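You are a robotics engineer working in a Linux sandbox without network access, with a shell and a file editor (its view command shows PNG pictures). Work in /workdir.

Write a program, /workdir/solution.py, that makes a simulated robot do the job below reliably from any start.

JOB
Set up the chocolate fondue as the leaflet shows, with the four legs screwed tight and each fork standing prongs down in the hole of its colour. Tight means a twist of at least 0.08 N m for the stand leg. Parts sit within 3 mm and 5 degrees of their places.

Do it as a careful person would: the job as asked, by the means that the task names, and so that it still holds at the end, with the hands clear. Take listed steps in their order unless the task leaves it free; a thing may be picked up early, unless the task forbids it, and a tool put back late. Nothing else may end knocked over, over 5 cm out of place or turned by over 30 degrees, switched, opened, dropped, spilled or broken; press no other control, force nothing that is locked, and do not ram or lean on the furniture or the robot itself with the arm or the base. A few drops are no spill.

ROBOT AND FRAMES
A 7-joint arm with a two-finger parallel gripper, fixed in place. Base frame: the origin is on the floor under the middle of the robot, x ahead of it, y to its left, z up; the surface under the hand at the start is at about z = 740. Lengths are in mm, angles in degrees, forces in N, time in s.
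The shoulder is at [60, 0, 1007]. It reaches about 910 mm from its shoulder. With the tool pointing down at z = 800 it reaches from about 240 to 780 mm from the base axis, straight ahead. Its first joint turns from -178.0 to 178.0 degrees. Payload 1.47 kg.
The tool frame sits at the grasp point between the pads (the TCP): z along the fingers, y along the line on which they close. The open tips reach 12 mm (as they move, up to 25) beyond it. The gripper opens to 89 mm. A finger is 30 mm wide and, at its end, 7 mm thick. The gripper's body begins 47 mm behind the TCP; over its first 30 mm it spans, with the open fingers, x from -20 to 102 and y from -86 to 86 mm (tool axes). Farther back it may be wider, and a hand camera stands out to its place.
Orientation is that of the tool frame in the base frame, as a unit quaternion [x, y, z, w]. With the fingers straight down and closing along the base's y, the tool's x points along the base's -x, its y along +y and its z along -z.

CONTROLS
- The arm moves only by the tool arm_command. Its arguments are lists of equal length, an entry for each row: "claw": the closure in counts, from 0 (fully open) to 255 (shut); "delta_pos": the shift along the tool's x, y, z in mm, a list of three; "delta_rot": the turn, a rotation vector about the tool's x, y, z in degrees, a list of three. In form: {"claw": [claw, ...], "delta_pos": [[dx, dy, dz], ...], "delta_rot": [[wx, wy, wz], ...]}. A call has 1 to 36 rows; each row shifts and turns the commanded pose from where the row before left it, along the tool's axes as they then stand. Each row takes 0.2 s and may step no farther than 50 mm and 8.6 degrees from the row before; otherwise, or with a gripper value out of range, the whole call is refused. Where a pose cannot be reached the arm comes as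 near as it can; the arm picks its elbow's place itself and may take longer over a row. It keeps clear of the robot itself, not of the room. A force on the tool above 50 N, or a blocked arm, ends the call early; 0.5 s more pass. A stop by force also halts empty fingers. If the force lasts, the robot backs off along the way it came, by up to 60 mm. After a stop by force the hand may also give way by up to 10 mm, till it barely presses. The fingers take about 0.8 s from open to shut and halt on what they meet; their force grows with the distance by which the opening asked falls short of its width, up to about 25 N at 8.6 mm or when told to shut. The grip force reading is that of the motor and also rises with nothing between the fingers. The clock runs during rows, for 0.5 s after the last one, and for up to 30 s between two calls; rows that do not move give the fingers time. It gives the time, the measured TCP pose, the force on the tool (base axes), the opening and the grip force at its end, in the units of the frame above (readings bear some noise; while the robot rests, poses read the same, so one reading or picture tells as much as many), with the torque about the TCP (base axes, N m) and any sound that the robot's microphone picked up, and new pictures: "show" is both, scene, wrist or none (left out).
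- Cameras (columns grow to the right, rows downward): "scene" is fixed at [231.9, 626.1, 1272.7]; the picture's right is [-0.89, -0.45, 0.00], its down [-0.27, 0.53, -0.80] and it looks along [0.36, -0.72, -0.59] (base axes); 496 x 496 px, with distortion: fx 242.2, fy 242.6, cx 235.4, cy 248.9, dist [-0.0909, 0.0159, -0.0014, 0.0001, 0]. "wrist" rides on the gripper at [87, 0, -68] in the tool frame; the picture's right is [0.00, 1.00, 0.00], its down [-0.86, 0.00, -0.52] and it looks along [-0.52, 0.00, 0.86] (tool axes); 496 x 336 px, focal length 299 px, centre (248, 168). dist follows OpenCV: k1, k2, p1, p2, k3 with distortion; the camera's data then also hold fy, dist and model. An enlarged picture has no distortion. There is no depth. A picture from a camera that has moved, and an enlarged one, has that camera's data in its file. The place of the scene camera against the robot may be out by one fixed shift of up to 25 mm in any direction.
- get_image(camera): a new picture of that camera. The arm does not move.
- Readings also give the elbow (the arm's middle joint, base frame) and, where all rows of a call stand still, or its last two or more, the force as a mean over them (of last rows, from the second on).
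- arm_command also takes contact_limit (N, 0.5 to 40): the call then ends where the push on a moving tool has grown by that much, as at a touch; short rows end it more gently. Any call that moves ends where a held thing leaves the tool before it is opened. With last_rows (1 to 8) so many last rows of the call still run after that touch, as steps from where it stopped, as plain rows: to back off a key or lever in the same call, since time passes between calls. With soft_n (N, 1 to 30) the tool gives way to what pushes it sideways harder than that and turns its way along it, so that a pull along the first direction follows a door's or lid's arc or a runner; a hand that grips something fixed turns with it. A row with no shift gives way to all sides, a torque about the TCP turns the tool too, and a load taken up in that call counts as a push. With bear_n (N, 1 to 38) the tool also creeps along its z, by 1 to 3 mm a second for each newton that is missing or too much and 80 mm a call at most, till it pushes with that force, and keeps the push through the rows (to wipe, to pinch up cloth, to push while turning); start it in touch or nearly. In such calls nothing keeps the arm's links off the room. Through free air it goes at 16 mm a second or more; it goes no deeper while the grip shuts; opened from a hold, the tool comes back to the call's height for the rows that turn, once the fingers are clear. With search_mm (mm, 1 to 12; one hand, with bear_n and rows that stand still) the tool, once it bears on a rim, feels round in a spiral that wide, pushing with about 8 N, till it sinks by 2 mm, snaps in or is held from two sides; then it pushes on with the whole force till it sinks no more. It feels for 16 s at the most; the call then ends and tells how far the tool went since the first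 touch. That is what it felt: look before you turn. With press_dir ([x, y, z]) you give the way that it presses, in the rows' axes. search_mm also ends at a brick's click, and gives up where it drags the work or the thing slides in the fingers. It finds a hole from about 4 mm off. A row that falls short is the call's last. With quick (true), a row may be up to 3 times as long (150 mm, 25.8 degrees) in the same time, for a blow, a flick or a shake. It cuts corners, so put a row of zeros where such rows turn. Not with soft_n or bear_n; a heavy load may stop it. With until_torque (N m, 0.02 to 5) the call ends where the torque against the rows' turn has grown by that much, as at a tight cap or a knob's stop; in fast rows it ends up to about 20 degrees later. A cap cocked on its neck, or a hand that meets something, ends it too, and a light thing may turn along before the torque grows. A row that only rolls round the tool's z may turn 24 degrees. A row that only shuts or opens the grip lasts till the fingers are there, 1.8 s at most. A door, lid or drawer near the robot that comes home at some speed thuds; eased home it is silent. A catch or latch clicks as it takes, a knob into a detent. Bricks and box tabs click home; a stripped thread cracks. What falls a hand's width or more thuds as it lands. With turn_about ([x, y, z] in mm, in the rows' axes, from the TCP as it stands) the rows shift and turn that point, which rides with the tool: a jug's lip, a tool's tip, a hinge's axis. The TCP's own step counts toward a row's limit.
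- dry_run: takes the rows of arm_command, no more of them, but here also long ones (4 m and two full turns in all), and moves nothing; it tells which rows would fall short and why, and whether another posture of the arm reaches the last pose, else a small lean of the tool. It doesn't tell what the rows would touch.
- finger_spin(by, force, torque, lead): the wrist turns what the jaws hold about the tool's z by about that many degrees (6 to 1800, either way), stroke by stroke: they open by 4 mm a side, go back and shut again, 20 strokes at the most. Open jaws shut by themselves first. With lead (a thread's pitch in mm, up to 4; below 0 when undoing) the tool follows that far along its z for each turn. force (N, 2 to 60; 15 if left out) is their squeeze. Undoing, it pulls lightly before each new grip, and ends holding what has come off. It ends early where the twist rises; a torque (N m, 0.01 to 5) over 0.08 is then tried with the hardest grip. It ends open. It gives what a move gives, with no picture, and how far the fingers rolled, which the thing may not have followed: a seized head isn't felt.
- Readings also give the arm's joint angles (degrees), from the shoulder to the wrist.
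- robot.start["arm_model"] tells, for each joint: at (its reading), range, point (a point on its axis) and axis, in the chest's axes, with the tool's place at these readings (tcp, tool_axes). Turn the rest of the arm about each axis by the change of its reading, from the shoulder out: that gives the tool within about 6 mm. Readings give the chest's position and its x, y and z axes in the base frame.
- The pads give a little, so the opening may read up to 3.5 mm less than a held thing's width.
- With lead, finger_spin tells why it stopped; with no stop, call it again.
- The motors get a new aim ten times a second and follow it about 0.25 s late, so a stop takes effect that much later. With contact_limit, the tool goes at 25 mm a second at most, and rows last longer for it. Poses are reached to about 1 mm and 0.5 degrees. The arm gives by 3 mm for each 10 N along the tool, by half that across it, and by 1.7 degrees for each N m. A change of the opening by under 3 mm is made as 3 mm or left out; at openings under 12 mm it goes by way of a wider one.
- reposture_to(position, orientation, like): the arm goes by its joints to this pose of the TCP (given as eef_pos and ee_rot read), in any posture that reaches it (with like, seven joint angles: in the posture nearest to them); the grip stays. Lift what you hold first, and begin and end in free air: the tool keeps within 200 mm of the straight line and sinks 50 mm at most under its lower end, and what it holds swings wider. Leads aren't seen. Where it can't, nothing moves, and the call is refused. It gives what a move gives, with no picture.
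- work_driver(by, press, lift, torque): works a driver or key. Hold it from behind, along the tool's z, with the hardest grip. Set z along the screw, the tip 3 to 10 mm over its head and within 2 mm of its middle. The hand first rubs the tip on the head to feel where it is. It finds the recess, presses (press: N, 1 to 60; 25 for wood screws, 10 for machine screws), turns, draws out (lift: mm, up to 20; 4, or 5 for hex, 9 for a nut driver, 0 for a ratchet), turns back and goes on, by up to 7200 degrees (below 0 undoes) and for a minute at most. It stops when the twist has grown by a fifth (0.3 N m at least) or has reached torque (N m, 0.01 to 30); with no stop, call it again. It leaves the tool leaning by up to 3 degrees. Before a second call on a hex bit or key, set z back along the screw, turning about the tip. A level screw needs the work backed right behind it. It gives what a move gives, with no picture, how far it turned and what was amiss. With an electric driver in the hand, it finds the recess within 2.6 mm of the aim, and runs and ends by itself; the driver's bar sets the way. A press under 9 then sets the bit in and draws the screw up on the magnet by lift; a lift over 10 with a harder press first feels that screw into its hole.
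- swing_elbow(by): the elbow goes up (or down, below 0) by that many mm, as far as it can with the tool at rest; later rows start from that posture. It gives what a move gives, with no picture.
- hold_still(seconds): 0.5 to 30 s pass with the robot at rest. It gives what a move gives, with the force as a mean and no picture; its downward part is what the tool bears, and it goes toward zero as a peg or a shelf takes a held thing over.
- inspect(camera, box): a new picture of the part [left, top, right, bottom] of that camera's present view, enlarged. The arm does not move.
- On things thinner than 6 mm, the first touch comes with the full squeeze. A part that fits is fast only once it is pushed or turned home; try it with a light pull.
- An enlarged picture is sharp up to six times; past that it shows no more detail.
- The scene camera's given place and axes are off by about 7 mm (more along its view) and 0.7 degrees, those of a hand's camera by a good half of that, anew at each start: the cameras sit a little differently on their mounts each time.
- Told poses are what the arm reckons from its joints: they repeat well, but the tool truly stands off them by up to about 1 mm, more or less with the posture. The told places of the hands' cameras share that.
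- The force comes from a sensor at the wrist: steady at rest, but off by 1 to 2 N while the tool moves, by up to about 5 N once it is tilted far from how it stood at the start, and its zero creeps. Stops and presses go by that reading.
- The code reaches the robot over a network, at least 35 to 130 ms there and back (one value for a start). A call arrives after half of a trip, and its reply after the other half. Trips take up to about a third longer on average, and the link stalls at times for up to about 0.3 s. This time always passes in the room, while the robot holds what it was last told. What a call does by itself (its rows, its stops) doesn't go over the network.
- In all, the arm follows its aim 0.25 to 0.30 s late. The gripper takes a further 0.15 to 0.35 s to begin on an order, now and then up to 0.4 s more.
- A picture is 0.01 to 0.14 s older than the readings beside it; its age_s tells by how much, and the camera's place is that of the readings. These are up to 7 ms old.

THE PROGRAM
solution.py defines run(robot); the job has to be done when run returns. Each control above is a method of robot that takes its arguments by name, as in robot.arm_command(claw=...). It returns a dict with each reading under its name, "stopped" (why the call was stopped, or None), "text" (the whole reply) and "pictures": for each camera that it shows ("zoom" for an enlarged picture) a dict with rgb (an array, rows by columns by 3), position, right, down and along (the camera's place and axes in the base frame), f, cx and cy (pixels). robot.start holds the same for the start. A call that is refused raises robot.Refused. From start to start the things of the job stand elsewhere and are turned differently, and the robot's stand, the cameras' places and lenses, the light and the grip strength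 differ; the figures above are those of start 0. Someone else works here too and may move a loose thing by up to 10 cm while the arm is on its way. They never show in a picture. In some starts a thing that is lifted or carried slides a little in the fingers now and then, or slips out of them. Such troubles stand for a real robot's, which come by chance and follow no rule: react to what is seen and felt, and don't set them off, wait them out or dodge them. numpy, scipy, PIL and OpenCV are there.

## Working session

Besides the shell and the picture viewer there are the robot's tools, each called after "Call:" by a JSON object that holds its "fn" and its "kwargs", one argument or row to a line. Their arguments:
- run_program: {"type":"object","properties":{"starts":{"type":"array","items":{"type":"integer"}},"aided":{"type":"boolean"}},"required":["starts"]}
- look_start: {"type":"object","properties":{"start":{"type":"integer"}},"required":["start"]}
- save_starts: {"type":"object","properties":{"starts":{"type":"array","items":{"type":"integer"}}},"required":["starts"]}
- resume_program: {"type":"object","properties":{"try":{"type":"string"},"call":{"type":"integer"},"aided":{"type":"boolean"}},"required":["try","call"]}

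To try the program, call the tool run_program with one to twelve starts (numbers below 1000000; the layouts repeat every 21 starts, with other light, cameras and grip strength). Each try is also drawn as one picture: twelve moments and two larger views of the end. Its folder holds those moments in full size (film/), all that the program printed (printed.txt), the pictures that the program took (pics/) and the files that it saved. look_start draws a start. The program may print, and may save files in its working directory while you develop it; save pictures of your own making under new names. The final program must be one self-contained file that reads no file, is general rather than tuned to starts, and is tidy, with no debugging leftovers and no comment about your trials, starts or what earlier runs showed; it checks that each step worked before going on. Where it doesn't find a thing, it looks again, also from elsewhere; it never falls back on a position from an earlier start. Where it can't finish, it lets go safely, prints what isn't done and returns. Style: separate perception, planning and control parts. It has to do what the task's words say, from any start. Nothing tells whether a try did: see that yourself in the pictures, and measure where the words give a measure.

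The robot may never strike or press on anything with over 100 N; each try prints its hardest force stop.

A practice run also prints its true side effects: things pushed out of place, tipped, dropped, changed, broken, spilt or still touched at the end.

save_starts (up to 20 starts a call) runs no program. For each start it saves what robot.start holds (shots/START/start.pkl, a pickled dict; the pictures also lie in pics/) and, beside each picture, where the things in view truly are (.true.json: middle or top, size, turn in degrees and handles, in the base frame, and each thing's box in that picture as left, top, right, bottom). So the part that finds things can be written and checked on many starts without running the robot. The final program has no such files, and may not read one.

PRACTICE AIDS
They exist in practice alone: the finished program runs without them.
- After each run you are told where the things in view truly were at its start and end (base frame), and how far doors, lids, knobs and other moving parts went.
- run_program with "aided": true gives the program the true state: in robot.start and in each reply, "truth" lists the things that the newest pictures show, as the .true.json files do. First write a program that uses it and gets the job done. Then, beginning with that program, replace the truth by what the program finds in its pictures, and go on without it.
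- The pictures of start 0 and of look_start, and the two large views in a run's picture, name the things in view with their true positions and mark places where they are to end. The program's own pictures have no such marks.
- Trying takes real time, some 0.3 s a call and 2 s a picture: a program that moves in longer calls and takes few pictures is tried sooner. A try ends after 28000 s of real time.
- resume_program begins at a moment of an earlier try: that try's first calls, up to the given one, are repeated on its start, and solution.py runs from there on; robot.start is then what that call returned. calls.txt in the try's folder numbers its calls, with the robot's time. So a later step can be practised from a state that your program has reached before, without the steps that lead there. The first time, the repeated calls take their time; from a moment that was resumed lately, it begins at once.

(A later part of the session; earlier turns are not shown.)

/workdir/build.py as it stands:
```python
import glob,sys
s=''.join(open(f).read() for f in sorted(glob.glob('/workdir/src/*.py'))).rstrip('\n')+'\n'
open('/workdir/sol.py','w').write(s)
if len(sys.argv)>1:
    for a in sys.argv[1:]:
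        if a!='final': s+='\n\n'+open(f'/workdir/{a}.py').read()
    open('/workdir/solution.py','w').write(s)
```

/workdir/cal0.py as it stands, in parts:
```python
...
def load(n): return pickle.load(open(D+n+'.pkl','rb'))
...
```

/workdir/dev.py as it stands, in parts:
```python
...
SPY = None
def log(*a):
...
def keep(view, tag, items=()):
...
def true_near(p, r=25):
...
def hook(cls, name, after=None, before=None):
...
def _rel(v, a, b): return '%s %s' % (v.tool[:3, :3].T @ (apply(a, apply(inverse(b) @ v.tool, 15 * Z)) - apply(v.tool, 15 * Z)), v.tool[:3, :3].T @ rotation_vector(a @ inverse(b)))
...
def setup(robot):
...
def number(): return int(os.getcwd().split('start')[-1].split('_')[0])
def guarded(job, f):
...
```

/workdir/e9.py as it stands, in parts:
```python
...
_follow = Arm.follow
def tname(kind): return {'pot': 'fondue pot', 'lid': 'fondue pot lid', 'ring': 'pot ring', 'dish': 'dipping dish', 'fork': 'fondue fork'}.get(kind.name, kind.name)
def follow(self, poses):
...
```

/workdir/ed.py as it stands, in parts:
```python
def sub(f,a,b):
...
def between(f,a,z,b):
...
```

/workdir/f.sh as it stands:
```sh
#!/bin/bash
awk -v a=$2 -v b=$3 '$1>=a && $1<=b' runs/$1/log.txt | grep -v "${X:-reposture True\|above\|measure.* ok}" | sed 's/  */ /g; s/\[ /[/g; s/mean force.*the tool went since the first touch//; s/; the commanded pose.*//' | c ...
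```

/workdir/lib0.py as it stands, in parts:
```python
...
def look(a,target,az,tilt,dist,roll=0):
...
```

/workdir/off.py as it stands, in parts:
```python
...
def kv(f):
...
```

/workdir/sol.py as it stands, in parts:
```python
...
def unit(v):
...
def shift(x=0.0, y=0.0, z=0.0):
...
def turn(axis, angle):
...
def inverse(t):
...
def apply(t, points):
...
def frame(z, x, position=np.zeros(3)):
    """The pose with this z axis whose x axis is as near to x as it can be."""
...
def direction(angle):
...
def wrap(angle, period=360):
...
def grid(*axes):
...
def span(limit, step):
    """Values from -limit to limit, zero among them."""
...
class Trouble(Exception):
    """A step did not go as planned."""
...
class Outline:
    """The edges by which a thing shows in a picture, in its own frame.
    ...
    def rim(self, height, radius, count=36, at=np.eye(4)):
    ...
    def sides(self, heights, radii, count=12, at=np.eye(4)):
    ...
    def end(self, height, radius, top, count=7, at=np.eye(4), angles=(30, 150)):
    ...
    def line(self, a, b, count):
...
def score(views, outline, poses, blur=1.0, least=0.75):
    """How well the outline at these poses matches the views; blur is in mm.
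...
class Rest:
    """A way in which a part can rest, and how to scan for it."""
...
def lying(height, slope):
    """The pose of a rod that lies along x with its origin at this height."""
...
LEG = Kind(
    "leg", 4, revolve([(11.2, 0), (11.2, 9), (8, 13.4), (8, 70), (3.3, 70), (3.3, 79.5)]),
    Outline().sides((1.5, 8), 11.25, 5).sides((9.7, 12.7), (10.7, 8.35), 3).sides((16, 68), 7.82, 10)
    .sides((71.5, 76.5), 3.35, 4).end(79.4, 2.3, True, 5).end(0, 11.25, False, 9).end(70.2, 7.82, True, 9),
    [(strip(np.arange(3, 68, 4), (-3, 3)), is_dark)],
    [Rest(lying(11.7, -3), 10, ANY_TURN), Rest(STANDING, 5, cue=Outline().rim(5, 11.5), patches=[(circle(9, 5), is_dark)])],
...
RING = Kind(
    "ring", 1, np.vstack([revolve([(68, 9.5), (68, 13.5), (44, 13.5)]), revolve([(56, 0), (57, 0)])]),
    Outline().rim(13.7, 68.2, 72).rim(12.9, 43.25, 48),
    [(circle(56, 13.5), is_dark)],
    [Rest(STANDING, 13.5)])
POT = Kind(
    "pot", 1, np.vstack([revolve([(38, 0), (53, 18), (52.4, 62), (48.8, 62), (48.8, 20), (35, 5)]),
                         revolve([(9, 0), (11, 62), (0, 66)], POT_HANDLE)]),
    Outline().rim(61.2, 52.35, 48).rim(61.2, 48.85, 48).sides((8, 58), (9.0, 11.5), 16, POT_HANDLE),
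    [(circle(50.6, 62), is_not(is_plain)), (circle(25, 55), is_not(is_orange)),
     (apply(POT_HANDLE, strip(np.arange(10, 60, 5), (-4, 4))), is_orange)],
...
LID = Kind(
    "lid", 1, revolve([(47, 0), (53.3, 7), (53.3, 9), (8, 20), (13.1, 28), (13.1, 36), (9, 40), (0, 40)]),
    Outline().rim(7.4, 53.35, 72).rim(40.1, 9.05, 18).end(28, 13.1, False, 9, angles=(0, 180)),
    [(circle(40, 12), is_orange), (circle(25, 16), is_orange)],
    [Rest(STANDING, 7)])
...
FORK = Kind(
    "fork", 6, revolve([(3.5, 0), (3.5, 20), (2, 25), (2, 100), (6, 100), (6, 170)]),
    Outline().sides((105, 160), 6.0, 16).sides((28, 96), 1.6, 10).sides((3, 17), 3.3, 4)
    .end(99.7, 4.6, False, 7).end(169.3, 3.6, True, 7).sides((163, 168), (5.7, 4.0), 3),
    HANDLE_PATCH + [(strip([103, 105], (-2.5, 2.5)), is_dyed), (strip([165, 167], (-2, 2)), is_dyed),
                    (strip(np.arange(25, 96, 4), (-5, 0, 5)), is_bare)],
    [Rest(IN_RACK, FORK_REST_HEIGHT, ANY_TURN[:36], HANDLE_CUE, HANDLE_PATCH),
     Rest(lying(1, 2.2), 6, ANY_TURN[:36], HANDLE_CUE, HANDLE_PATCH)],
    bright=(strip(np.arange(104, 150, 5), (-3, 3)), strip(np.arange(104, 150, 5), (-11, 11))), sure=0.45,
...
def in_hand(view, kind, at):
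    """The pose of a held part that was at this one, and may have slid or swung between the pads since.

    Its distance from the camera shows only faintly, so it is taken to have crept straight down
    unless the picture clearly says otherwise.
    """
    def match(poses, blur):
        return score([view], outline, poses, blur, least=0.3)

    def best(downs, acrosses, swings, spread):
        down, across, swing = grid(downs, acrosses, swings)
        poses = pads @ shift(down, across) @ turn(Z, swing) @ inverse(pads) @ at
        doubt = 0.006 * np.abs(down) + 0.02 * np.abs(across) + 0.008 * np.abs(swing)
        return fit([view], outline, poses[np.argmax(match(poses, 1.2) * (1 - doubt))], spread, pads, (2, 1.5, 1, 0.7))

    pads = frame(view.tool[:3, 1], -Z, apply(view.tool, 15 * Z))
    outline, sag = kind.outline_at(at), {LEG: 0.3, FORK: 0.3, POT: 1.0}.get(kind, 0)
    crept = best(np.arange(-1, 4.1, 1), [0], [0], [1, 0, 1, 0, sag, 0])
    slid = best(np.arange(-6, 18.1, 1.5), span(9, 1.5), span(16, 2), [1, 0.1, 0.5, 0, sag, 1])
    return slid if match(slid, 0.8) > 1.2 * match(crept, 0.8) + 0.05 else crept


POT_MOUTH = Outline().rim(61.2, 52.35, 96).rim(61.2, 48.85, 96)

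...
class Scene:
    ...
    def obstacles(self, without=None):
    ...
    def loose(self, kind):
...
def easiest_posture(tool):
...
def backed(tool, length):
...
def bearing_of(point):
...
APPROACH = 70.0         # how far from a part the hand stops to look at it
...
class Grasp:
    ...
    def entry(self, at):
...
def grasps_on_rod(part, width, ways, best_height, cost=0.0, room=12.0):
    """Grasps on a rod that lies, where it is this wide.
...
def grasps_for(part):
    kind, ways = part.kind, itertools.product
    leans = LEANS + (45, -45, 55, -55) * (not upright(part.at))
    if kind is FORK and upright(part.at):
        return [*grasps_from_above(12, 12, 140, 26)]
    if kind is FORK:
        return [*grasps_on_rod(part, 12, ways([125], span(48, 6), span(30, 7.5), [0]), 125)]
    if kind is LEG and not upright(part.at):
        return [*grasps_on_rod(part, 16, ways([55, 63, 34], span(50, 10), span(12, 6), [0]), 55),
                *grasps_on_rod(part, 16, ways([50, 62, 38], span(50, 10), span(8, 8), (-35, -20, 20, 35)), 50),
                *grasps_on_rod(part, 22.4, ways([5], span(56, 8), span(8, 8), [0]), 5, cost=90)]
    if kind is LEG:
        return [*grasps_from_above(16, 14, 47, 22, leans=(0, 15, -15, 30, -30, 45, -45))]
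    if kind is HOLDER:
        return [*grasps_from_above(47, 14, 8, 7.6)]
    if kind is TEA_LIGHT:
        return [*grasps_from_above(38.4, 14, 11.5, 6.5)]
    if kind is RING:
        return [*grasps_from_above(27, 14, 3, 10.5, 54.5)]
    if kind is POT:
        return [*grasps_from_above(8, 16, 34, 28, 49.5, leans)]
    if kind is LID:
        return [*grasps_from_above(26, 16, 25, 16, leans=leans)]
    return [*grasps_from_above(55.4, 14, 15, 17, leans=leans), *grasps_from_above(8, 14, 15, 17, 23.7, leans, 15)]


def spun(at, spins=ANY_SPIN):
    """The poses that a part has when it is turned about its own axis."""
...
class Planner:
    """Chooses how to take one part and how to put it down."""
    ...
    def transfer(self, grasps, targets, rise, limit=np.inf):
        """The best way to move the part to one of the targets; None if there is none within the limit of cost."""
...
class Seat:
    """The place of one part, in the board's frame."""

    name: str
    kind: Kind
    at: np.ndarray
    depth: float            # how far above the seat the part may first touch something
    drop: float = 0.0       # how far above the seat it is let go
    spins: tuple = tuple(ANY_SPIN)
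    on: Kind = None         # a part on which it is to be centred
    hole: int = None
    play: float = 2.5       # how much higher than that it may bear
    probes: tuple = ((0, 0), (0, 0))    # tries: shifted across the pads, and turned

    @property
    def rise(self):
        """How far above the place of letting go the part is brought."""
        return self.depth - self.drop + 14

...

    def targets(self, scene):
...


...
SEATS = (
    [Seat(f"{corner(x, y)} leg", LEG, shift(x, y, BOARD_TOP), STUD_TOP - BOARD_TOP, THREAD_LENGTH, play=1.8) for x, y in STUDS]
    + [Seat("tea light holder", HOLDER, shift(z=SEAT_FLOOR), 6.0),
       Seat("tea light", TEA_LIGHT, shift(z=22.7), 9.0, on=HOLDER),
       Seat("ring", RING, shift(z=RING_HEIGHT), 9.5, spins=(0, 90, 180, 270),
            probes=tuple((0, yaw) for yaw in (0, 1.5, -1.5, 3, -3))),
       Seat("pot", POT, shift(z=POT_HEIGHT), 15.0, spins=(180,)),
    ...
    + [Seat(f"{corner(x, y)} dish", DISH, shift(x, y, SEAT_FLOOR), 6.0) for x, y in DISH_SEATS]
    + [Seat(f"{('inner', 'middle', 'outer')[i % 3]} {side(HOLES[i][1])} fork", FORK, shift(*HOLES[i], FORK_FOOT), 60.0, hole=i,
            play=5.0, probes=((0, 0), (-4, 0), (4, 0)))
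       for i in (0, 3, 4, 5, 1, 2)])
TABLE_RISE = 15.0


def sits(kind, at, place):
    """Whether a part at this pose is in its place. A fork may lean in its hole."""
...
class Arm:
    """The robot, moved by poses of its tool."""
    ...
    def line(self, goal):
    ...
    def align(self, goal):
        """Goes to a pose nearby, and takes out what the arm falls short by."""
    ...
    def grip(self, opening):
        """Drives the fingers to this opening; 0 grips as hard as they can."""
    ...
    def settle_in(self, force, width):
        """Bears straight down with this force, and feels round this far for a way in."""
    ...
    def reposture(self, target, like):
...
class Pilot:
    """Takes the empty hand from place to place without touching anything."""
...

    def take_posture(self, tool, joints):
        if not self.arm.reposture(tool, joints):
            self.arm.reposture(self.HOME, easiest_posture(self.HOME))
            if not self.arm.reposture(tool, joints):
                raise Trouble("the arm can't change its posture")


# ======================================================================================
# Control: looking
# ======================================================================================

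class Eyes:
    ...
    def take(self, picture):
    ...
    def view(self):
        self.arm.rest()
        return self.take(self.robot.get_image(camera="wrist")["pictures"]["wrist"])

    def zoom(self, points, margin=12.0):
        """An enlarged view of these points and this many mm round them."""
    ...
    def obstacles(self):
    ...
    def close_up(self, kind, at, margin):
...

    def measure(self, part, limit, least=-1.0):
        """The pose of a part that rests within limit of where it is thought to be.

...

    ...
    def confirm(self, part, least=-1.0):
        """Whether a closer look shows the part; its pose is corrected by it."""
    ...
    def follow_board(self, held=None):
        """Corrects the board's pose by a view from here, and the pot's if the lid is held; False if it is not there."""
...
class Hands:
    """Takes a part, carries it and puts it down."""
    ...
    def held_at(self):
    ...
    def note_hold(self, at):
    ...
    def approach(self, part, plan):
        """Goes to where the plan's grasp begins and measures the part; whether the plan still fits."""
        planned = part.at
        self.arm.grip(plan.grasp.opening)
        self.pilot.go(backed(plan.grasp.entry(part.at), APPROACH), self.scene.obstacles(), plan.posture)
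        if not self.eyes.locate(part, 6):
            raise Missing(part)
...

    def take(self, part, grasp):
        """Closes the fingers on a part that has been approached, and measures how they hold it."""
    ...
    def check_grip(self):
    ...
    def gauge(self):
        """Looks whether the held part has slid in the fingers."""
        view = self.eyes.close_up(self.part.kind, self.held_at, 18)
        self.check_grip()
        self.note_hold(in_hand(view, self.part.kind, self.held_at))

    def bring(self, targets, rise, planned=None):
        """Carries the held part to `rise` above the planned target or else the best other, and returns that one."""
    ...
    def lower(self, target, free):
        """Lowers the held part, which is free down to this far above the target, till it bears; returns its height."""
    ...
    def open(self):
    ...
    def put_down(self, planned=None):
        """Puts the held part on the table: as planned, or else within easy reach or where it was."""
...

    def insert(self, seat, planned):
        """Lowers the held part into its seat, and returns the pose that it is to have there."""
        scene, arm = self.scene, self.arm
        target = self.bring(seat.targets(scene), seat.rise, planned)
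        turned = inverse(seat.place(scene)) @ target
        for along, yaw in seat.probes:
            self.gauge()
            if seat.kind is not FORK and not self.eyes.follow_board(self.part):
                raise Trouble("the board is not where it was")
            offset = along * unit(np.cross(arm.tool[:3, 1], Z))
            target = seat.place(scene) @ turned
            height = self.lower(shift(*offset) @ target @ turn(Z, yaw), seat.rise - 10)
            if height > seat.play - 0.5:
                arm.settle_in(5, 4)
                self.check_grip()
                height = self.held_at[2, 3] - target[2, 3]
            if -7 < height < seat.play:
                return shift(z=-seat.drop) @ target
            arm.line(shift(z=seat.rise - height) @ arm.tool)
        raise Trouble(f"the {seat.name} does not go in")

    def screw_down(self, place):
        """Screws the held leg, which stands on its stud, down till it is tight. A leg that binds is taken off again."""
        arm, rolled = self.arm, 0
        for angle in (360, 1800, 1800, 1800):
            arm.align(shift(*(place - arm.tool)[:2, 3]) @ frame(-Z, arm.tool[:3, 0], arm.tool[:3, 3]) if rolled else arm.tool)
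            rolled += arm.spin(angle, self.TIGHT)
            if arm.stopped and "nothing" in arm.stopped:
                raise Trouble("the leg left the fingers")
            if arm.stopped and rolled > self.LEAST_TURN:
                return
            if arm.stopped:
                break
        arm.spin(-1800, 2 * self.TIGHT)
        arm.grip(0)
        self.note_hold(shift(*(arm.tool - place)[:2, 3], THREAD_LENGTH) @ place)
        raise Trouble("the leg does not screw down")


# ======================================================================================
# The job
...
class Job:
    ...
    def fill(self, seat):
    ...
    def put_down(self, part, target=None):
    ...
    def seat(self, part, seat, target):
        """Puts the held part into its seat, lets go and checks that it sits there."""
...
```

```bash
cd /workdir && for s in 124 153 154 152 123; do echo == $s; a=$(grep "STATE ==== pot" runs/025_start$s/log.txt | awk '{print $1}'); b=$(grep "STATE ==== back left dish" runs/025_start$s/log.txt | awk '{print $1}'); X="reposture\|above\|track\|STATE" ./f.sh 025_start$s $a $b 170 | cut -d' ' -f2,4-; done | head -90
```

```text
== 124
554 measure pot ok 0.89 L0.66 [725.4 235.9 771. ] moved [0.2 -2.8 0. ] 1.2 v088
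554 plan pot c23 w8 h33 ln90 sk0 cam+0 tilt0 END [24. 41. -0. 75. 0. 64. -63.] cpu 120
558 measure pot ok 0.70 L0.70 [726.1 235. 771. ] moved [1. -3.7 0. ] 1.0 v089
558 plan pot c22 w8 h33 ln90 sk0 cam+0 tilt0 END [24. 42. 1. 72. -1. 65. -48.] cpu 121
561 measure pot ok 0.72 L0.70 [726.1 234.7 771. ] moved [-0.1 -0.4 0. ] 0.3 v090
571 gripped w8.0 [-1.1 1.6 0. ] [0. 0. 0.] 0.38 v091
574 in_hand w8.0 [-0. 0.1 0.9] [0.1 0. 0. ] 0.14 0.35 v092 T[ue pot [1.2 1.4 0.8] y-46.0 t1]
585 lowered 9.4 touch [48. 37. -4. 76. 2. 67. 58.]
586 > arm_command {'bear_n': 5, 'search_mm': 4} | : [-0.3, -0.2, -11.5] ; stopped in row 3: it sank and bears again, or is held from two sides
586 settled [-0.3 -0.1 -11.8]
595 on_seat pot [0.9 0.7 0. ] [0. -0. -2.] 0.84 ['v095', 'v096'] T[ue pot [-0.5 1.9 -1. ] y-47.0 t0]
599 plan lid c3 w26 h24 ln90 sk0 cam+0 tilt0 END [29. 4. -4. 131. 0. 45. -5.] cpu 124
603 measure lid ok 0.69 L0.79 [462.1 187.6 760. ] moved [-1. -0.5 0. ] 0.0 v098
615 gripped w25.6 [-0.3 1.3 -0. ] [0. 0. 0.] 0.52 v099
618 in_hand w25.6 [0. -0.6 -1.5] [0. 0. -0.] 0.42 0.67 v100 T[holder [0.1 -0.5 -178.8] y92.0 t0] T[light [1.1 -0.5 -170.8] y-122.0 t0] T[t ring [0.1 -0.5 -103.8] 
619 under_lid [0. -0.3] 0.67 52
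626 lowered 4.7 touch [46. 26. -4. 87. 2. 67. -4.]
627 > arm_command {'bear_n': 5, 'search_mm': 4} | : [-1.3, -5.3, -2.8] ; stopped in row 3: it sank and bears again, or is held from two sides
627 settled [-1.1 -5.2 -3.2]
636 on_seat lid [-0.2 -2.8 1. ] [0.2 0. 0. ] 0.76 ['v103', 'v104'] T[holder [-0.3 0.2 -141.5] y92.0 t0] T[light [0.7 0.2 -133.5] y-122.0 t0] T[t ring [-0.3 -0.8 -
636 TROUBLE the lid does not sit right | ['fill', 'install', 'seat'] [469.5 375.7 1007.8] w88.7
646 measure dish ok 0.66 L0.22 [326.4 368.4 756. ] moved [0.2 0.1 0. ] 0.0 v108
647 measure fork ok 0.65 L0.73 [340.5 571.2 764. ] moved [0.3 -0.1 0. ] 0.3 v109
647 plan lid c0 w26 h24 ln90 sk0 cam+0 tilt0 table [43. 24. -0. 79. 0. 77. -3.] cpu 128
651 measure lid ok 0.66 L0.67 [499.4 400.1 906.5] moved [0.2 0.2 0. ] 0.0 v110
663 gripped w25.6 [-0.8 0. -0. ] [0. -0. 0.] 0.56 v111
666 in_hand w25.6 [-0. 0.4 -0. ] [-0. 0. -0.] 0.64 0.66 v112 T[ot lid [0.2 0.7 -1.1] y-161.0 t0]
671 lowered 1.9 touch [22. 19. -19. 126. 10. 37. -6.]
677 measure lid ok 0.87 L0.90 [540.4 29.9 760. ] moved [1.7 0.3 0. ] 0.0 v113
677 plan lid c1 w26 h24 ln90 sk0 cam+0 tilt0 END [3. 10. 0. 123. -0. 46. -0.] cpu 131
683 measure lid ok 0.63 L0.65 [539.3 30.1 760. ] moved [-1. 0.1 0. ] 0.0 v114
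693 gripped w25.6 [-1.6 0.1 -0. ] [0. 0. 0.] 0.52 v115
696 in_hand w25.6 [0. -0. -1.1] [0. 0. -0.] 0.50 0.50 v116 T[t ring [0.1 0.7 -104.7] y-45.0 t0] T[ot lid [1.1 0.7 -0.7] y-120.0 t0]
697 under_lid [-0.5 -2.1] 0.62 51
707 lowered 5.7 touch [29. 26. 17. 87. -8. 67. 2.]
708 > arm_command {'bear_n': 5, 'search_mm': 4} | : [-1.0, -3.6, -2.7] ; stopped in row 3: it sank and bears again, or is held from two sides
708 settled [-0.9 -3.5 -4.1]
717 on_seat lid [0.9 -0.3 0.7] [0.2 -0. 0. ] 0.77 ['v119', 'v120'] T[t ring [0.2 1.6 -66.5] y-45.0 t0] T[ot lid [1.2 -0.4 0.5] y-119.0 t0]
== 153
611 plan pot c15 w8 h33 ln90 sk0 cam+0 tilt0 END [18. 36. -1. 83. 1. 61. -54.] cpu 192
615 measure pot ok 0.80 L0.88 [611.9 172.4 771. ] moved [-0.2 -0.8 0. ] 3.4 v099
615 plan pot c15 w8 h33 ln90 sk0 cam+0 tilt0 END [18. 36. -0. 82. 0. 61. -57.] cpu 194
618 measure pot ok 0.73 L0.83 [611.9 172.5 771. ] moved [-0. 0.1 0. ] 0.1 v100
630 gripped w7.9 [-0.7 -0.1 -0. ] [0. 0. 0.] 0.50 v101
633 in_hand w7.9 [-0. -0.5 -0.2] [-0.3 0. 0. ] 0.32 0.39 v102 T[ue pot [0.5 0.1 -0.8] y-46.0 t1]
643 lowered 11.5 touch [62. 26. -23. 95. 11. 61. 6.]
644 > arm_command {'bear_n': 5, 'search_mm': 4} | : [-0.5, -1.0, -11.6] ; stopped in row 3: it sank and bears again, or is held from two sides
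644 settled [-0.1 -0.8 -12. ]
653 on_seat pot [1.3 -0.7 0.3] [0. -0.2 -1. ] 0.87 ['v105', 'v106'] T[ue pot [0.8 -1.3 -0.6] y-46.0 t0]
657 plan lid c6 w26 h24 ln90 sk0 cam+0 tilt0 END [24. -7. 8. 144. 1. 43. 1.] cpu 197
663 measure lid ok 0.77 L0.81 [384.7 203.9 760. ] moved [-0.5 -1.1 0. ] 0.0 v108
674 gripped w25.7 [-0.3 -0. -0. ] [0. 0. 0.] 0.60 v109
677 in_hand w25.7 [0. -0.3 -0.8] [-0. 0. -0.] 0.54 0.58 v110 T[holder [-0.8 -0.1 -176.6] y40.0 t0] T[light [-0.8 -0.1 -168.6] y72.0 t0] T[t ring [-0.8 -1.1 -101.6
678 under_lid [-2.9 -2.6] 0.80 19
686 lowered 5.6 touch [34. 25. 16. 89. -7. 67. 7.]
687 > arm_command {'bear_n': 5, 'search_mm': 4} | : [2.6, 0.2, -4.3]
687 settled [3.3 0.6 -4.8]
696 on_seat lid [3.2 1.6 0.7] [0.3 0.1 -0. ] 0.72 ['v113', 'v114'] T[holder [2.3 3. -141.1] y40.0 t0] T[light [2.3 3. -133.1] y72.0 t0] T[t ring [2.3 2. -66.1] y4
696 TROUBLE the lid does not sit right | ['fill', 'install', 'seat'] [436.4 406.4 1007.2] w88.8
705 plan lid c2 w26 h24 ln90 sk0 cam+0 tilt0 table [44. 23. 4. 80. -1. 77. 3.] cpu 200
709 measure lid ok 0.69 L0.68 [463.8 433.5 905.8] moved [-0.1 -0. 0. ] 0.0 v118
721 gripped w26.1 [-0. 0.1 -0. ] [0. 0. 0.] 0.57 v119
724 in_hand w26.1 [0. -0.2 -0.7] [0. -0. -0.] 0.75 0.83 v120 T[ot lid [-0. -0.2 -0.2] y-143.0 t0]
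732 lowered 1.4 touch [12. 18. 5. 126. -2. 35. 2.]
738 measure lid ok 0.87 L0.89 [519.9 142.8 760. ] moved [0.5 0.6 0. ] 0.0 v121
738 plan lid c2 w26 h24 ln90 sk0 cam+0 tilt0 END [17. 10. -0. 123. 0. 47. 0.] cpu 203
742 measure lid ok 0.78 L0.82 [518.8 142.3 760. ] moved [-1.1 -0.5 0. ] 0.0 v122
751 gripped w26.1 [-0.3 -0.9 -0. ] [0. 0. 0.] 0.70 v123
754 in_hand w26.1 [0. 0.3 -0.6] [0. -0. 0.] 0.64 0.64 v124 T[t ring [1.5 1.7 -102.5] y45.0 t0] T[ot lid [0.5 -0.3 -0.5] y-116.0 t0]
755 under_lid [2.8 2. ] 0.75 56
765 lowered 0.5 touch [31. 26. 20. 88. -10. 67. 8.]
774 on_seat lid [0.5 0.8 0.7] [0.3 0. -0. ] 0.76 ['v127', 'v128'] T[t ring [-0.3 -0. -66.1] y45.0 t0] T[ot lid [0.7 -0. 0.9] y-116.0 t0]
== 154
664 plan pot c16 w8 h33 ln90 sk0 cam+0 tilt0 END [-25. 40. -0. 75. 0. 64. 12.] cpu 167
668 measure pot ok 0.69 L0.72 [688.1 -205.5 771. ] moved [-2.5 -0.9 0. ] -1.8 v112
668 plan pot c18 w8 h33 ln90 sk0 cam+0 tilt0 END [-19. 54. 1. 51. -1. 74. 51.] cpu 169
671 measure pot ok 0.79 L0.80 [687.6 -205.8 771. ] moved [-0.8 -0.2 0. ] -0.6 v113
683 gripped w7.5 [-1.2 0.9 -0. ] [0. 0. 0.] 0.39 v114
686 in_hand w7.5 [1.5 0.2 5.6] [-0.3 0.8 -0. ] 0.06 0.45 v115 T[ue pot [-0.3 0.7 -0.4] y-89.0 t1]
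691 lowered 12.5 touch [4. 21. 11. 100. -5. 60. -29.]
692 > arm_command {'bear_n': 5, 'search_mm': 4} | : [0.3, -0.9, -11.6] ; stopped in row 3: it sank and bears again, or is held from two sides
692 settled [0.1 -0.6 -11.6]
701 on_seat pot [0.8 0.4 1.5] [0.6 -0.5 0.6] 0.78 ['v118', 'v119'] T[ue pot [0.9 -0.4 0. ] y-88.0 t0]
705 plan lid c4 w26 h24 ln90 sk0 cam+0 tilt0 END [-1. -8. 1. 145. 0. 43. -0.] cpu 172
709 measure lid ok 0.74 L0.84 [439.8 -1.1 760. ] moved [-0.5 -0.5 0. ] 0.0 v121
718 gripped w25.5 [-0.6 1.2 -0. ] [0. 0. 0.] 0.56 v122
721 in_hand w25.5 [-0. -1.5 -0.7] [0. 0. -0.] 0.37 0.56 v123 T[holder [2.3 -3. -177.3] y-81.0 t0] T[light [2.3 -3. -169.3] y-69.0 t0] T[t ring [1.3 -3. -102.3] y-
722 under_lid [-0.1 0.3] 0.71 54
732 lowered 6.2 touch [2. 25. 9. 89. -4. 67. -5.]
```

```bash
cd /workdir && cat > t57.py <<'E'
from off import *
import re,sys
np.set_printoptions(precision=1,suppress=True)
for d in sorted(glob.glob('runs/02[1-9]_start1??')):
    try: L=open(d+'/log.txt').read().split('\n')
    except: continue
    out=[];on=False
    for l in L:
        l=re.sub(' +',' ',l).replace('[ ','[')
        if 'STATE ====' in l: on=l.endswith(('lid','pot')); on and out.append(l[-3:].upper())
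        if not on: continue
        if ' plan ' in l: end='END' in l
        if 'lowered' in l and end: out.append('L'+l.split()[3])
        if 'under_lid' in l: out.append('u'+l.split('under_lid ')[1].split(']')[0].replace(' ',',')+']')
        if 'settled' in l: out.append('S'+l.split('settled ')[1].replace(' ',','))
        if 'on_seat' in l:
            T={t['name']:t for t in kv(glob.glob(d+'/'+re.findall(r'v\d+',l)[1]+'_*')[0]).truth}; B=[t for n,t in T.items() if 'board' in n][0]; P=T.get('fondue pot')
            if not P: continue
            c=np.array(B['centre'][:2]); pa=np.array(P['centre'][:2])-32.5*direction(np.array(P['yaw']-90.))[:2]
            out.append('{p%.0f y%+d'%(np.linalg.norm(pa-c),wrap(P['yaw']-B['yaw']))+(' l%.0f'%np.linalg.norm(T['fondue pot lid']['centre'][:2]-c) if 'on_seat lid' in l else '')+'}')
        if 'TROUBLE' in l: out.append('!')
    if out: print(d[5:].replace('_start','/'),*out)
E
python3 t57.py | cut -c1-230
```

```text
021/108 POT L10.8 S[-0.5,-0.3,-11.9] {p1 y-2} LID L3.7 S[-3.8,-4.,-2.5] {p1 y-2 l2} ! L6.2 S[-1.1,-0.1,-6.,] {p1 y-2 l0}
021/109 POT L9.6 S[-0.2,-0.6,-12.,] {p1 y+2} ! L11.7 S[1.4,1.,-10.2] {p1 y+14} ! L-0.2 {p2 y-1} LID L0.5 {p2 y-1 l2}
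021/113 POT L0.2 {p1 y-1} LID L5.7 S[-0.8,-3.4,-4.,] {p1 y-1 l2} ! L5.3 S[-1.6,-4.9,-3.4] {p2 y+0 l3} ! L5.9 S[-0.7,-4.4,-4.4] {p1 y-1 l3} ! L5.8 S[-0.8,-4.2,-4.8] {p2 y-1 l3} ! LID L6.6 S[0.3,-0.6,-5.8] {p1 y+0 l1}
021/115 POT L9.1 S[0.4,1.6,-8.2] {p2 y+2} LID L5.5 S[-1.,-0.7,-5.1] {p1 y+2 l2}
021/116 POT L0.9 {p1 y+1} LID L4.5 S[-4.,0.1,-4.6] {p1 y+1 l2} ! L6.4 S[0.,0.6,-5.6] {p1 y+1 l0}
021/118 POT L0.5 {p1 y-1} LID L0.6 {p1 y-1 l1}
021/119 POT L9.6 S[0.,0.4,-10.3] {p1 y+0} LID L4.1 S[-1.4,-4.3,-3.4] {p1 y+0 l2} ! L5.8 S[0.7,0.,-5.4] {p1 y+1 l2}
021/120 POT L-0.2 {p1 y-1} LID L1.2 {p1 y-1 l2}
025/123 POT L9.9 S[-3.,1.3,-11.2] {p2 y-2} LID ! u[0.1,-0.4] L0.5 {p1 y-2 l2}
025/124 POT L9.4 S[-0.3,-0.1,-11.8] {p1 y-2} LID u[0.,-0.3] L4.7 S[-1.1,-5.2,-3.2] {p1 y-2 l2} ! u[-0.5,-2.1] L5.7 S[-0.9,-3.5,-4.1] {p1 y-1 l2}
025/152 POT L-1.5 {p1 y+1} LID u[0.4,0.3] L5.5 S[-0.7,-3.8,-4.9] {p1 y+2 l2}
025/153 POT L11.5 S[-0.1,-0.8,-12.,] {p1 y-1} LID u[-2.9,-2.6] L5.6 S[3.3,0.6,-4.8] {p2 y+3 l2} ! u[2.8,2.,] L0.5 {p1 y+3 l2}
025/154 POT L12.5 S[0.1,-0.6,-11.6] {p1 y+1} LID u[-0.1,0.3] L6.2 S[-1.2,-4.1,-4.8] {p1 y+4 l2} ! u[-0.,-1.3] L5.4 S[-2.8,-1.5,-3.7] {p1 y+4 l2}
```

```bash
cd /workdir && cp -r src src_bak7 && cat ed.py && cat > p.py <<'E'
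from ed import *
sub('22_parts.py','Rest(lying(1, 2.2), 6,','Rest(lying(6, 0), 6,')
sub('22_parts.py','''{LEG: 0.3, FORK: 0.3, POT: 1.0}''','''{LEG: 0.3, POT: 1.0}''')
sub('22_parts.py','''POT_MOUTH = Outline()''','''HELD_HANDLE = (Outline().rim(170, 4.2, 24).sides((166.2, 169.3), (5.7, 4.45), 3).sides((146, 164), 6.0, 7)
               .sides((104.5, 109), 6.0, 2).sides((101, 103.5), (4.3, 5.6), 2).end(100, 3.8, False, 11).sides((88, 96), 1.6, 2))


def fork_in_hand(views, at):
    """The same for a fork, whose swing shows only in where the ends of its handle are and how large they look."""
    def poses(moves):
        return pads @ shift(moves[0], moves[1], moves[3]) @ turn(Z, moves[2]) @ inverse(pads) @ at

    def matches(moves, blur):
        flat = moves.reshape(4, -1)
        doubt = np.array([0.004, 0.008, 0.004, 0]) @ np.abs(flat)
        return (score(views, HELD_HANDLE, poses(flat), blur, least=0.3) - doubt).reshape(moves.shape[1:])

    pads = frame(views[0].tool[:3, 1], -Z, apply(views[0].tool, 15 * Z))
    moves = np.array(grid(np.arange(-6, 14.0), span(9, 1.5), span(16, 2), [0]))
    match, strides = matches(moves, 0.6), np.array(grid(span(0.5, 0.5), span(0.8, 0.8), span(1, 1), span(0.35, 0.35)))
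    for count, size, blur in ((40, 1, 0.45), (40, 1, 0.45), (20, 0.5, 0.3), (20, 0.5, 0.3), (10, 0.3, 0.2), (10, 0.3, 0.2)):
        tries = moves[:, np.argsort(-match)[:count], None] + size * strides[:, None]
        match = matches(tries, blur)
        moves, match = tries[:, np.arange(count), match.argmax(1)], match.max(1)
    return poses(moves[:, np.argmax(match)])


POT_MOUTH = Outline()''')
sub('37_grasp.py','''        return [*grasps_on_rod(part, 12, ways([125], span(48, 6), span(30, 7.5), [0]), 125)]''',
'''        return [replace(grasp, cost=grasp.cost + 40 * (grasp.hold[2, 0] < 0))       # best with the camera at the handle's end
                for grasp in grasps_on_rod(part, 12, ways([125], span(48, 6), span(30, 7.5), [0]), 125)]''')
sub('45_eyes.py','''    def measure(self, part''','''    def held(self, kind, at):
        """The pose of a part that was gripped at this one."""
        view = self.close_up(kind, at, 18)
        if kind is not FORK:
            return in_hand(view, kind, at)
        rough = fork_in_hand([view], at)
        return fork_in_hand([self.zoom(apply(rough, np.outer(ends, Z)), 7) for ends in ((152, 170), (92, 108))], at)

    def measure(self, part''')
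sub('50_hands.py','''        view = self.eyes.close_up(self.part.kind, self.held_at, 18)
        self.check_grip()
        self.note_hold(in_hand(view, self.part.kind, self.held_at))''','''        self.arm.rest()
        self.check_grip()
        self.note_hold(self.eyes.held(self.part.kind, self.held_at))''')
between('50_hands.py','    def insert(self','    def screw_down','''    def insert(self, seat, planned):
        """Lowers the held part into its seat, and returns the pose that it is to have there."""
        target = self.bring(seat.targets(self.scene), seat.rise, planned)
        place = self.stick_in(seat, target) if seat.kind is FORK else self.fit_in(seat, target)
        if place is None:
            raise Trouble(f"the {seat.name} does not go in")
        return place

    def fit_in(self, seat, target):
        scene, arm = self.scene, self.arm
        turned = inverse(seat.place(scene)) @ target
        for yaw in seat.yaws:
            self.gauge()
            if not self.eyes.follow_board(self.part):
                raise Trouble("the board is not where it was")
            target = seat.place(scene) @ turned
            height = self.lower(target @ turn(Z, yaw), seat.rise - 10)
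            if height > seat.play - 0.5:
                arm.settle_in(5, 4)
                self.check_grip()
                height = self.held_at[2, 3] - target[2, 3]
            if -7 < height < seat.play:
                return shift(z=-seat.drop) @ target
            arm.line(shift(z=seat.rise - height) @ arm.tool)
        return None

    def stick_in(self, seat, target):
        """Taps round with the prongs of the held fork, which can't be seen, till they go into the hole."""
        arm = self.arm
        self.gauge()
        measured, idle, free = self.grasp.hold, arm.force, seat.depth + 6
        for swing, aside in FORK_TAPS:
            self.grasp = replace(self.grasp, hold=measured @ shift(y=aside, z=15) @ turn(Y, swing) @ shift(z=-15))
            tool = target @ self.grasp.hold
            arm.align(shift(z=free) @ tool)
            met = arm.feel(shift(z=seat.depth - 15) @ tool, 1, self.TOUCH)
            self.check_grip()
            if met:
                free = max(self.held_at[2, 3] - target[2, 3] + 4, seat.depth + 2)
                arm.line(shift(z=free) @ tool)
            elif self.centre_in_hole(self.scene.board[:3, :3] @ unit([1, np.sign(seat.at[1, 3]), 0]), idle):
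                arm.feel(shift(z=6 - seat.depth) @ arm.tool, 2, self.TOUCH)
                return target
            else:
                break
        self.grasp = replace(self.grasp, hold=measured)
        arm.line(shift(z=target[2, 3] + seat.rise - self.held_at[2, 3]) @ arm.tool)
        return None

    def centre_in_hole(self, way, idle):
        """Feels for a wall on either side of the prongs, and goes between the two; False if one is missing."""
        arm, start, walls = self.arm, self.arm.tool, []
        for sign in (1, -1):
            for length in sign * np.arange(1.5, 8, 1.5):
                arm.align(shift(*length * way) @ start)
                arm.rest()
                if sign * (idle - arm.force) @ way > 1:
                    walls.append(length)
                    break
        arm.align(shift(*np.mean(walls) * way) @ start if len(walls) == 2 else start)
        return len(walls) == 2

''')
sub('38_seats.py','''    probes: tuple = ((0, 0), (0, 0))    # tries: shifted across the pads, and turned''','''    yaws: tuple = (0, 0)    # how it is turned at each try''')
sub('38_seats.py','''spins=(0, 90, 180, 270),
            probes=tuple((0, yaw) for yaw in (0, 1.5, -1.5, 3, -3))),''','''spins=(0, 90, 180, 270), yaws=(0, 1.5, -1.5, 3, -3)),''')
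sub('38_seats.py',''', hole=i,
            play=5.0, probes=((0, 0), (-4, 0), (4, 0)))''',''', hole=i)''')
sub('38_seats.py','''TABLE_RISE = 15.0
''','''TABLE_RISE = 15.0
# Guesses at how a fork that misses its hole has swung between the pads, and how far the hand is off to the side
FORK_TAPS = [(0, 0), (2, 0), (-2, 0), (1, 2), (-1, -2), (1, -2), (-1, 2), (4, 0), (-4, 0)]
''')
E
python3 p.py && cat > e10.py <<'E'
# fork insertion tests with injected errors; lid / pot probing on the table
RNG = np.random.default_rng(number())
_stick = Hands.stick_in; _gauge = Hands.gauge; ERR = [0]
def gauge(s):
    _gauge(s)
    if ERR[0] and s.part.kind is FORK:
        s.grasp = replace(s.grasp, hold=s.grasp.hold @ shift(z=15) @ turn(Y, ERR[0]) @ shift(z=-15)); log('INJECT', ERR[0]); ERR[0] = 0
Hands.gauge = gauge
def stick(s, seat, target):
    if SEEN.get(seat.name) is None: SEEN[seat.name] = 1; ERR[0] = [0, 0, 0, 0, 2, -2, 3.5, -3.5, 9, -9][RNG.integers(10)]
    return _stick(s, seat, target)
Hands.stick_in = stick; SEEN = {}
def probe(job, kind, base, dz, depth):
    sc, arm, h = job.scene, job.arm, job.hands; part, under = sc.loose(kind)[0], sc.loose(base)[0]
    job.eyes.confirm(under); job.eyes.confirm(part)
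    for _ in range(3):
        plan = Planner(sc, part).transfer(grasps_for(part), spun(shift(z=dz) @ under.at), depth + 14)
        if plan is None: return log('no plan')
        if h.approach(part, plan): break
    h.take(part, plan.grasp); target = h.bring([plan.target], depth + 14, plan.target); h.gauge()
    for x, y in [(0, 0), (1, 0), (-1, 0), (0, 1), (0, -1), (2, 0), (-2, 0), (0, 2), (0, -2), (3.5, 0), (-3.5, 0), (0, 3.5), (0, -3.5), (0, 0)]:
        tool = shift(x, y) @ target @ h.grasp.hold
        arm.align(shift(z=depth + 3) @ tool); arm.rest(); f0, t0 = arm.force, np.array(SPY.last['ft_torque'])
        met = arm.feel(shift(z=1.5) @ tool, .6, 2.5); arm.rest(); f, t = arm.force - f0, np.array(SPY.last['ft_torque']) - t0
        t = 1000 * t - np.cross(h.held_at[:3, 3] - arm.tool[:3, 3], f)
        log('PROBE', kind.name, (x, y), (h.held_at - target)[:3, 3], met, 'F', f, 'at', np.array([-t[1], t[0]]) / max(f[2], .5))
        arm.line(shift(z=depth + 3) @ tool)
    arm.line(shift(z=depth + 14) @ tool); job.put_down(part)
def run(robot):
    job = setup(robot)
    def go():
        job.eyes.start()
        for s in SEATS:
            if s.kind is FORK and SPY.last['clock'] < 650: job.fill(s)
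        if number() % 3 == 0: probe(job, LID, POT, 54.5, 8)
        if number() % 3 == 1: probe(job, POT, RING, 0, 15)
    guarded(job, go)
E
cat >> dev.py <<'E'
hook(None, 'fork_in_hand', lambda r, vs, at: log('fork_in_hand', _rel(vs[0], r, at), '%.2f' % score(vs, HELD_HANDLE, r, .3, least=.3), [keep(v, 'hfork', [('fork', at), ('fork', r)]) for v in vs], true_near(apply(r, FORK.middle))))
_feel = Arm.feel
def feel(s, goal, pace, force):
    r = _feel(s, goal, pace, force)
    if any(f.name == 'stick_in' for f in traceback.extract_stack()): log('tap', r, '%.1f' % (s.tool - goal)[2, 3], s.force)
    return r
Arm.feel = feel
_rest = Arm.rest
def rest(s):
    _rest(s)
    if any(f.name == 'centre_in_hole' for f in traceback.extract_stack()): WIG.append('%.1f:%.1f' % ((s.tool - WIG[0][0])[:3, 3] @ WIG[0][1], (WIG[0][2] - s.force) @ WIG[0][1]))
Arm.rest = rest; WIG = []
hook(Hands, 'centre_in_hole', lambda r, *a: log('wiggle', r, *WIG[1:]), lambda s, way, idle: WIG.__setitem__(slice(None), [(s.arm.tool, way, idle)]))
E
python3 build.py dev e10 && python3 undefined.py sol.py; python3 - <<'E'
from off import *
D=pickle.load(open('heldforks.pkl','rb')); v=kv(D[3]['f']); t=time.time(); print(fork_in_hand([v],D[3]['at'])-D[3]['at'],time.time()-t)
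import pickle; s=pickle.load(open(glob.glob('shots/21/start.pkl')[0],'rb')); print(s['ft_torque'],s['wrist_force'],s.keys())
E
```

```text
def sub(f,a,b):
    f=f if '/' in f else 'src/'+f
    s=open(f).read(); assert s.count(a)==1,(f,s.count(a),a); open(f,'w').write(s.replace(a,b))
def between(f,a,z,b):
    f=f if '/' in f else 'src/'+f
    s=open(f).read(); i=s.index(a); j=s.index(z,i+1) if z else len(s); open(f,'w').write(s[:i]+b+s[j:])
unused globals: ['BOARD_MARKS', 'corner']
unused methods: []
[[-0.   -0.   -0.01  1.36]
 [-0.   -0.   -0.02  1.25]
 [ 0.02  0.01 -0.   -0.93]
 [ 0.    0.    0.    0.  ]] 0.39426708221435547
[0.0, 0.0, 0.0] [0.0, 0.0, 0.0] dict_keys(['stopped', 'text', 'clock', 'eef_pos', 'ee_rot', 'wrist_force', 'ft_torque', 'gripper_width', 'grasp_force', 'joint angles', 'elbow', 'chest position', 'chest axes', 'pictures', 'arm_model'])
```

```bash
cd /workdir && cat > p.py <<'E'
from ed import *
between('40_arm.py','    def take_posture',None,'''    def take_posture(self, tool, joints):
        """Changes the arm's posture: directly, or else by way of easy poses round the robot."""
        here, there = bearing_of(self.arm.tool[:3, 3]), bearing_of(tool[:3, 3])
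        for bearing in (here, (here + there) / 2, there, 0.7 * there, 0.3 * there):
            if self.arm.reposture(tool, joints):
                return
            home = turn(Z, bearing) @ self.HOME
            self.arm.reposture(home, easiest_posture(home))
        raise Trouble("the arm can't change its posture")
''')
sub('50_hands.py','''        planned = part.at
        self.arm.grip(plan.grasp.opening)
        self.pilot.go(backed(plan.grasp.entry(part.at), APPROACH), self.scene.obstacles(), plan.posture)
''','''        planned, tool = part.at, plan.grasp.entry(part.at)
        self.scene.failed_grasps.append(tool)
        self.arm.grip(plan.grasp.opening)
        self.pilot.go(backed(tool, APPROACH), self.scene.obstacles(), plan.posture)
        self.scene.failed_grasps.pop()
''')
E
python3 p.py && python3 build.py dev e10 && python3 -c "
from sol import *
for b in (-130,-100,0,100,130): print(easiest_posture(turn(Z,b)@Pilot.HOME))"
```

```text
[-63.54767617  -3.47308001 -69.78127488  96.37289245  -3.27212031
  84.8371022   -3.        ]
[-122.9283704    -6.55360096   14.17801237  102.08487354    1.60995716
   84.27300637   -9.        ]
[-1.40724709e-14 -2.06084612e+01  1.48662463e-14  1.15655126e+02
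 -1.79103290e-15  8.49533349e+01  0.00000000e+00]
[122.9283704   -6.55360096 -14.17801237 102.08487354  -1.60995716
  84.27300637   9.        ]
[63.54767617 -3.47308001 69.78127488 96.37289245  3.27212031 84.8371022
  3.        ]
```

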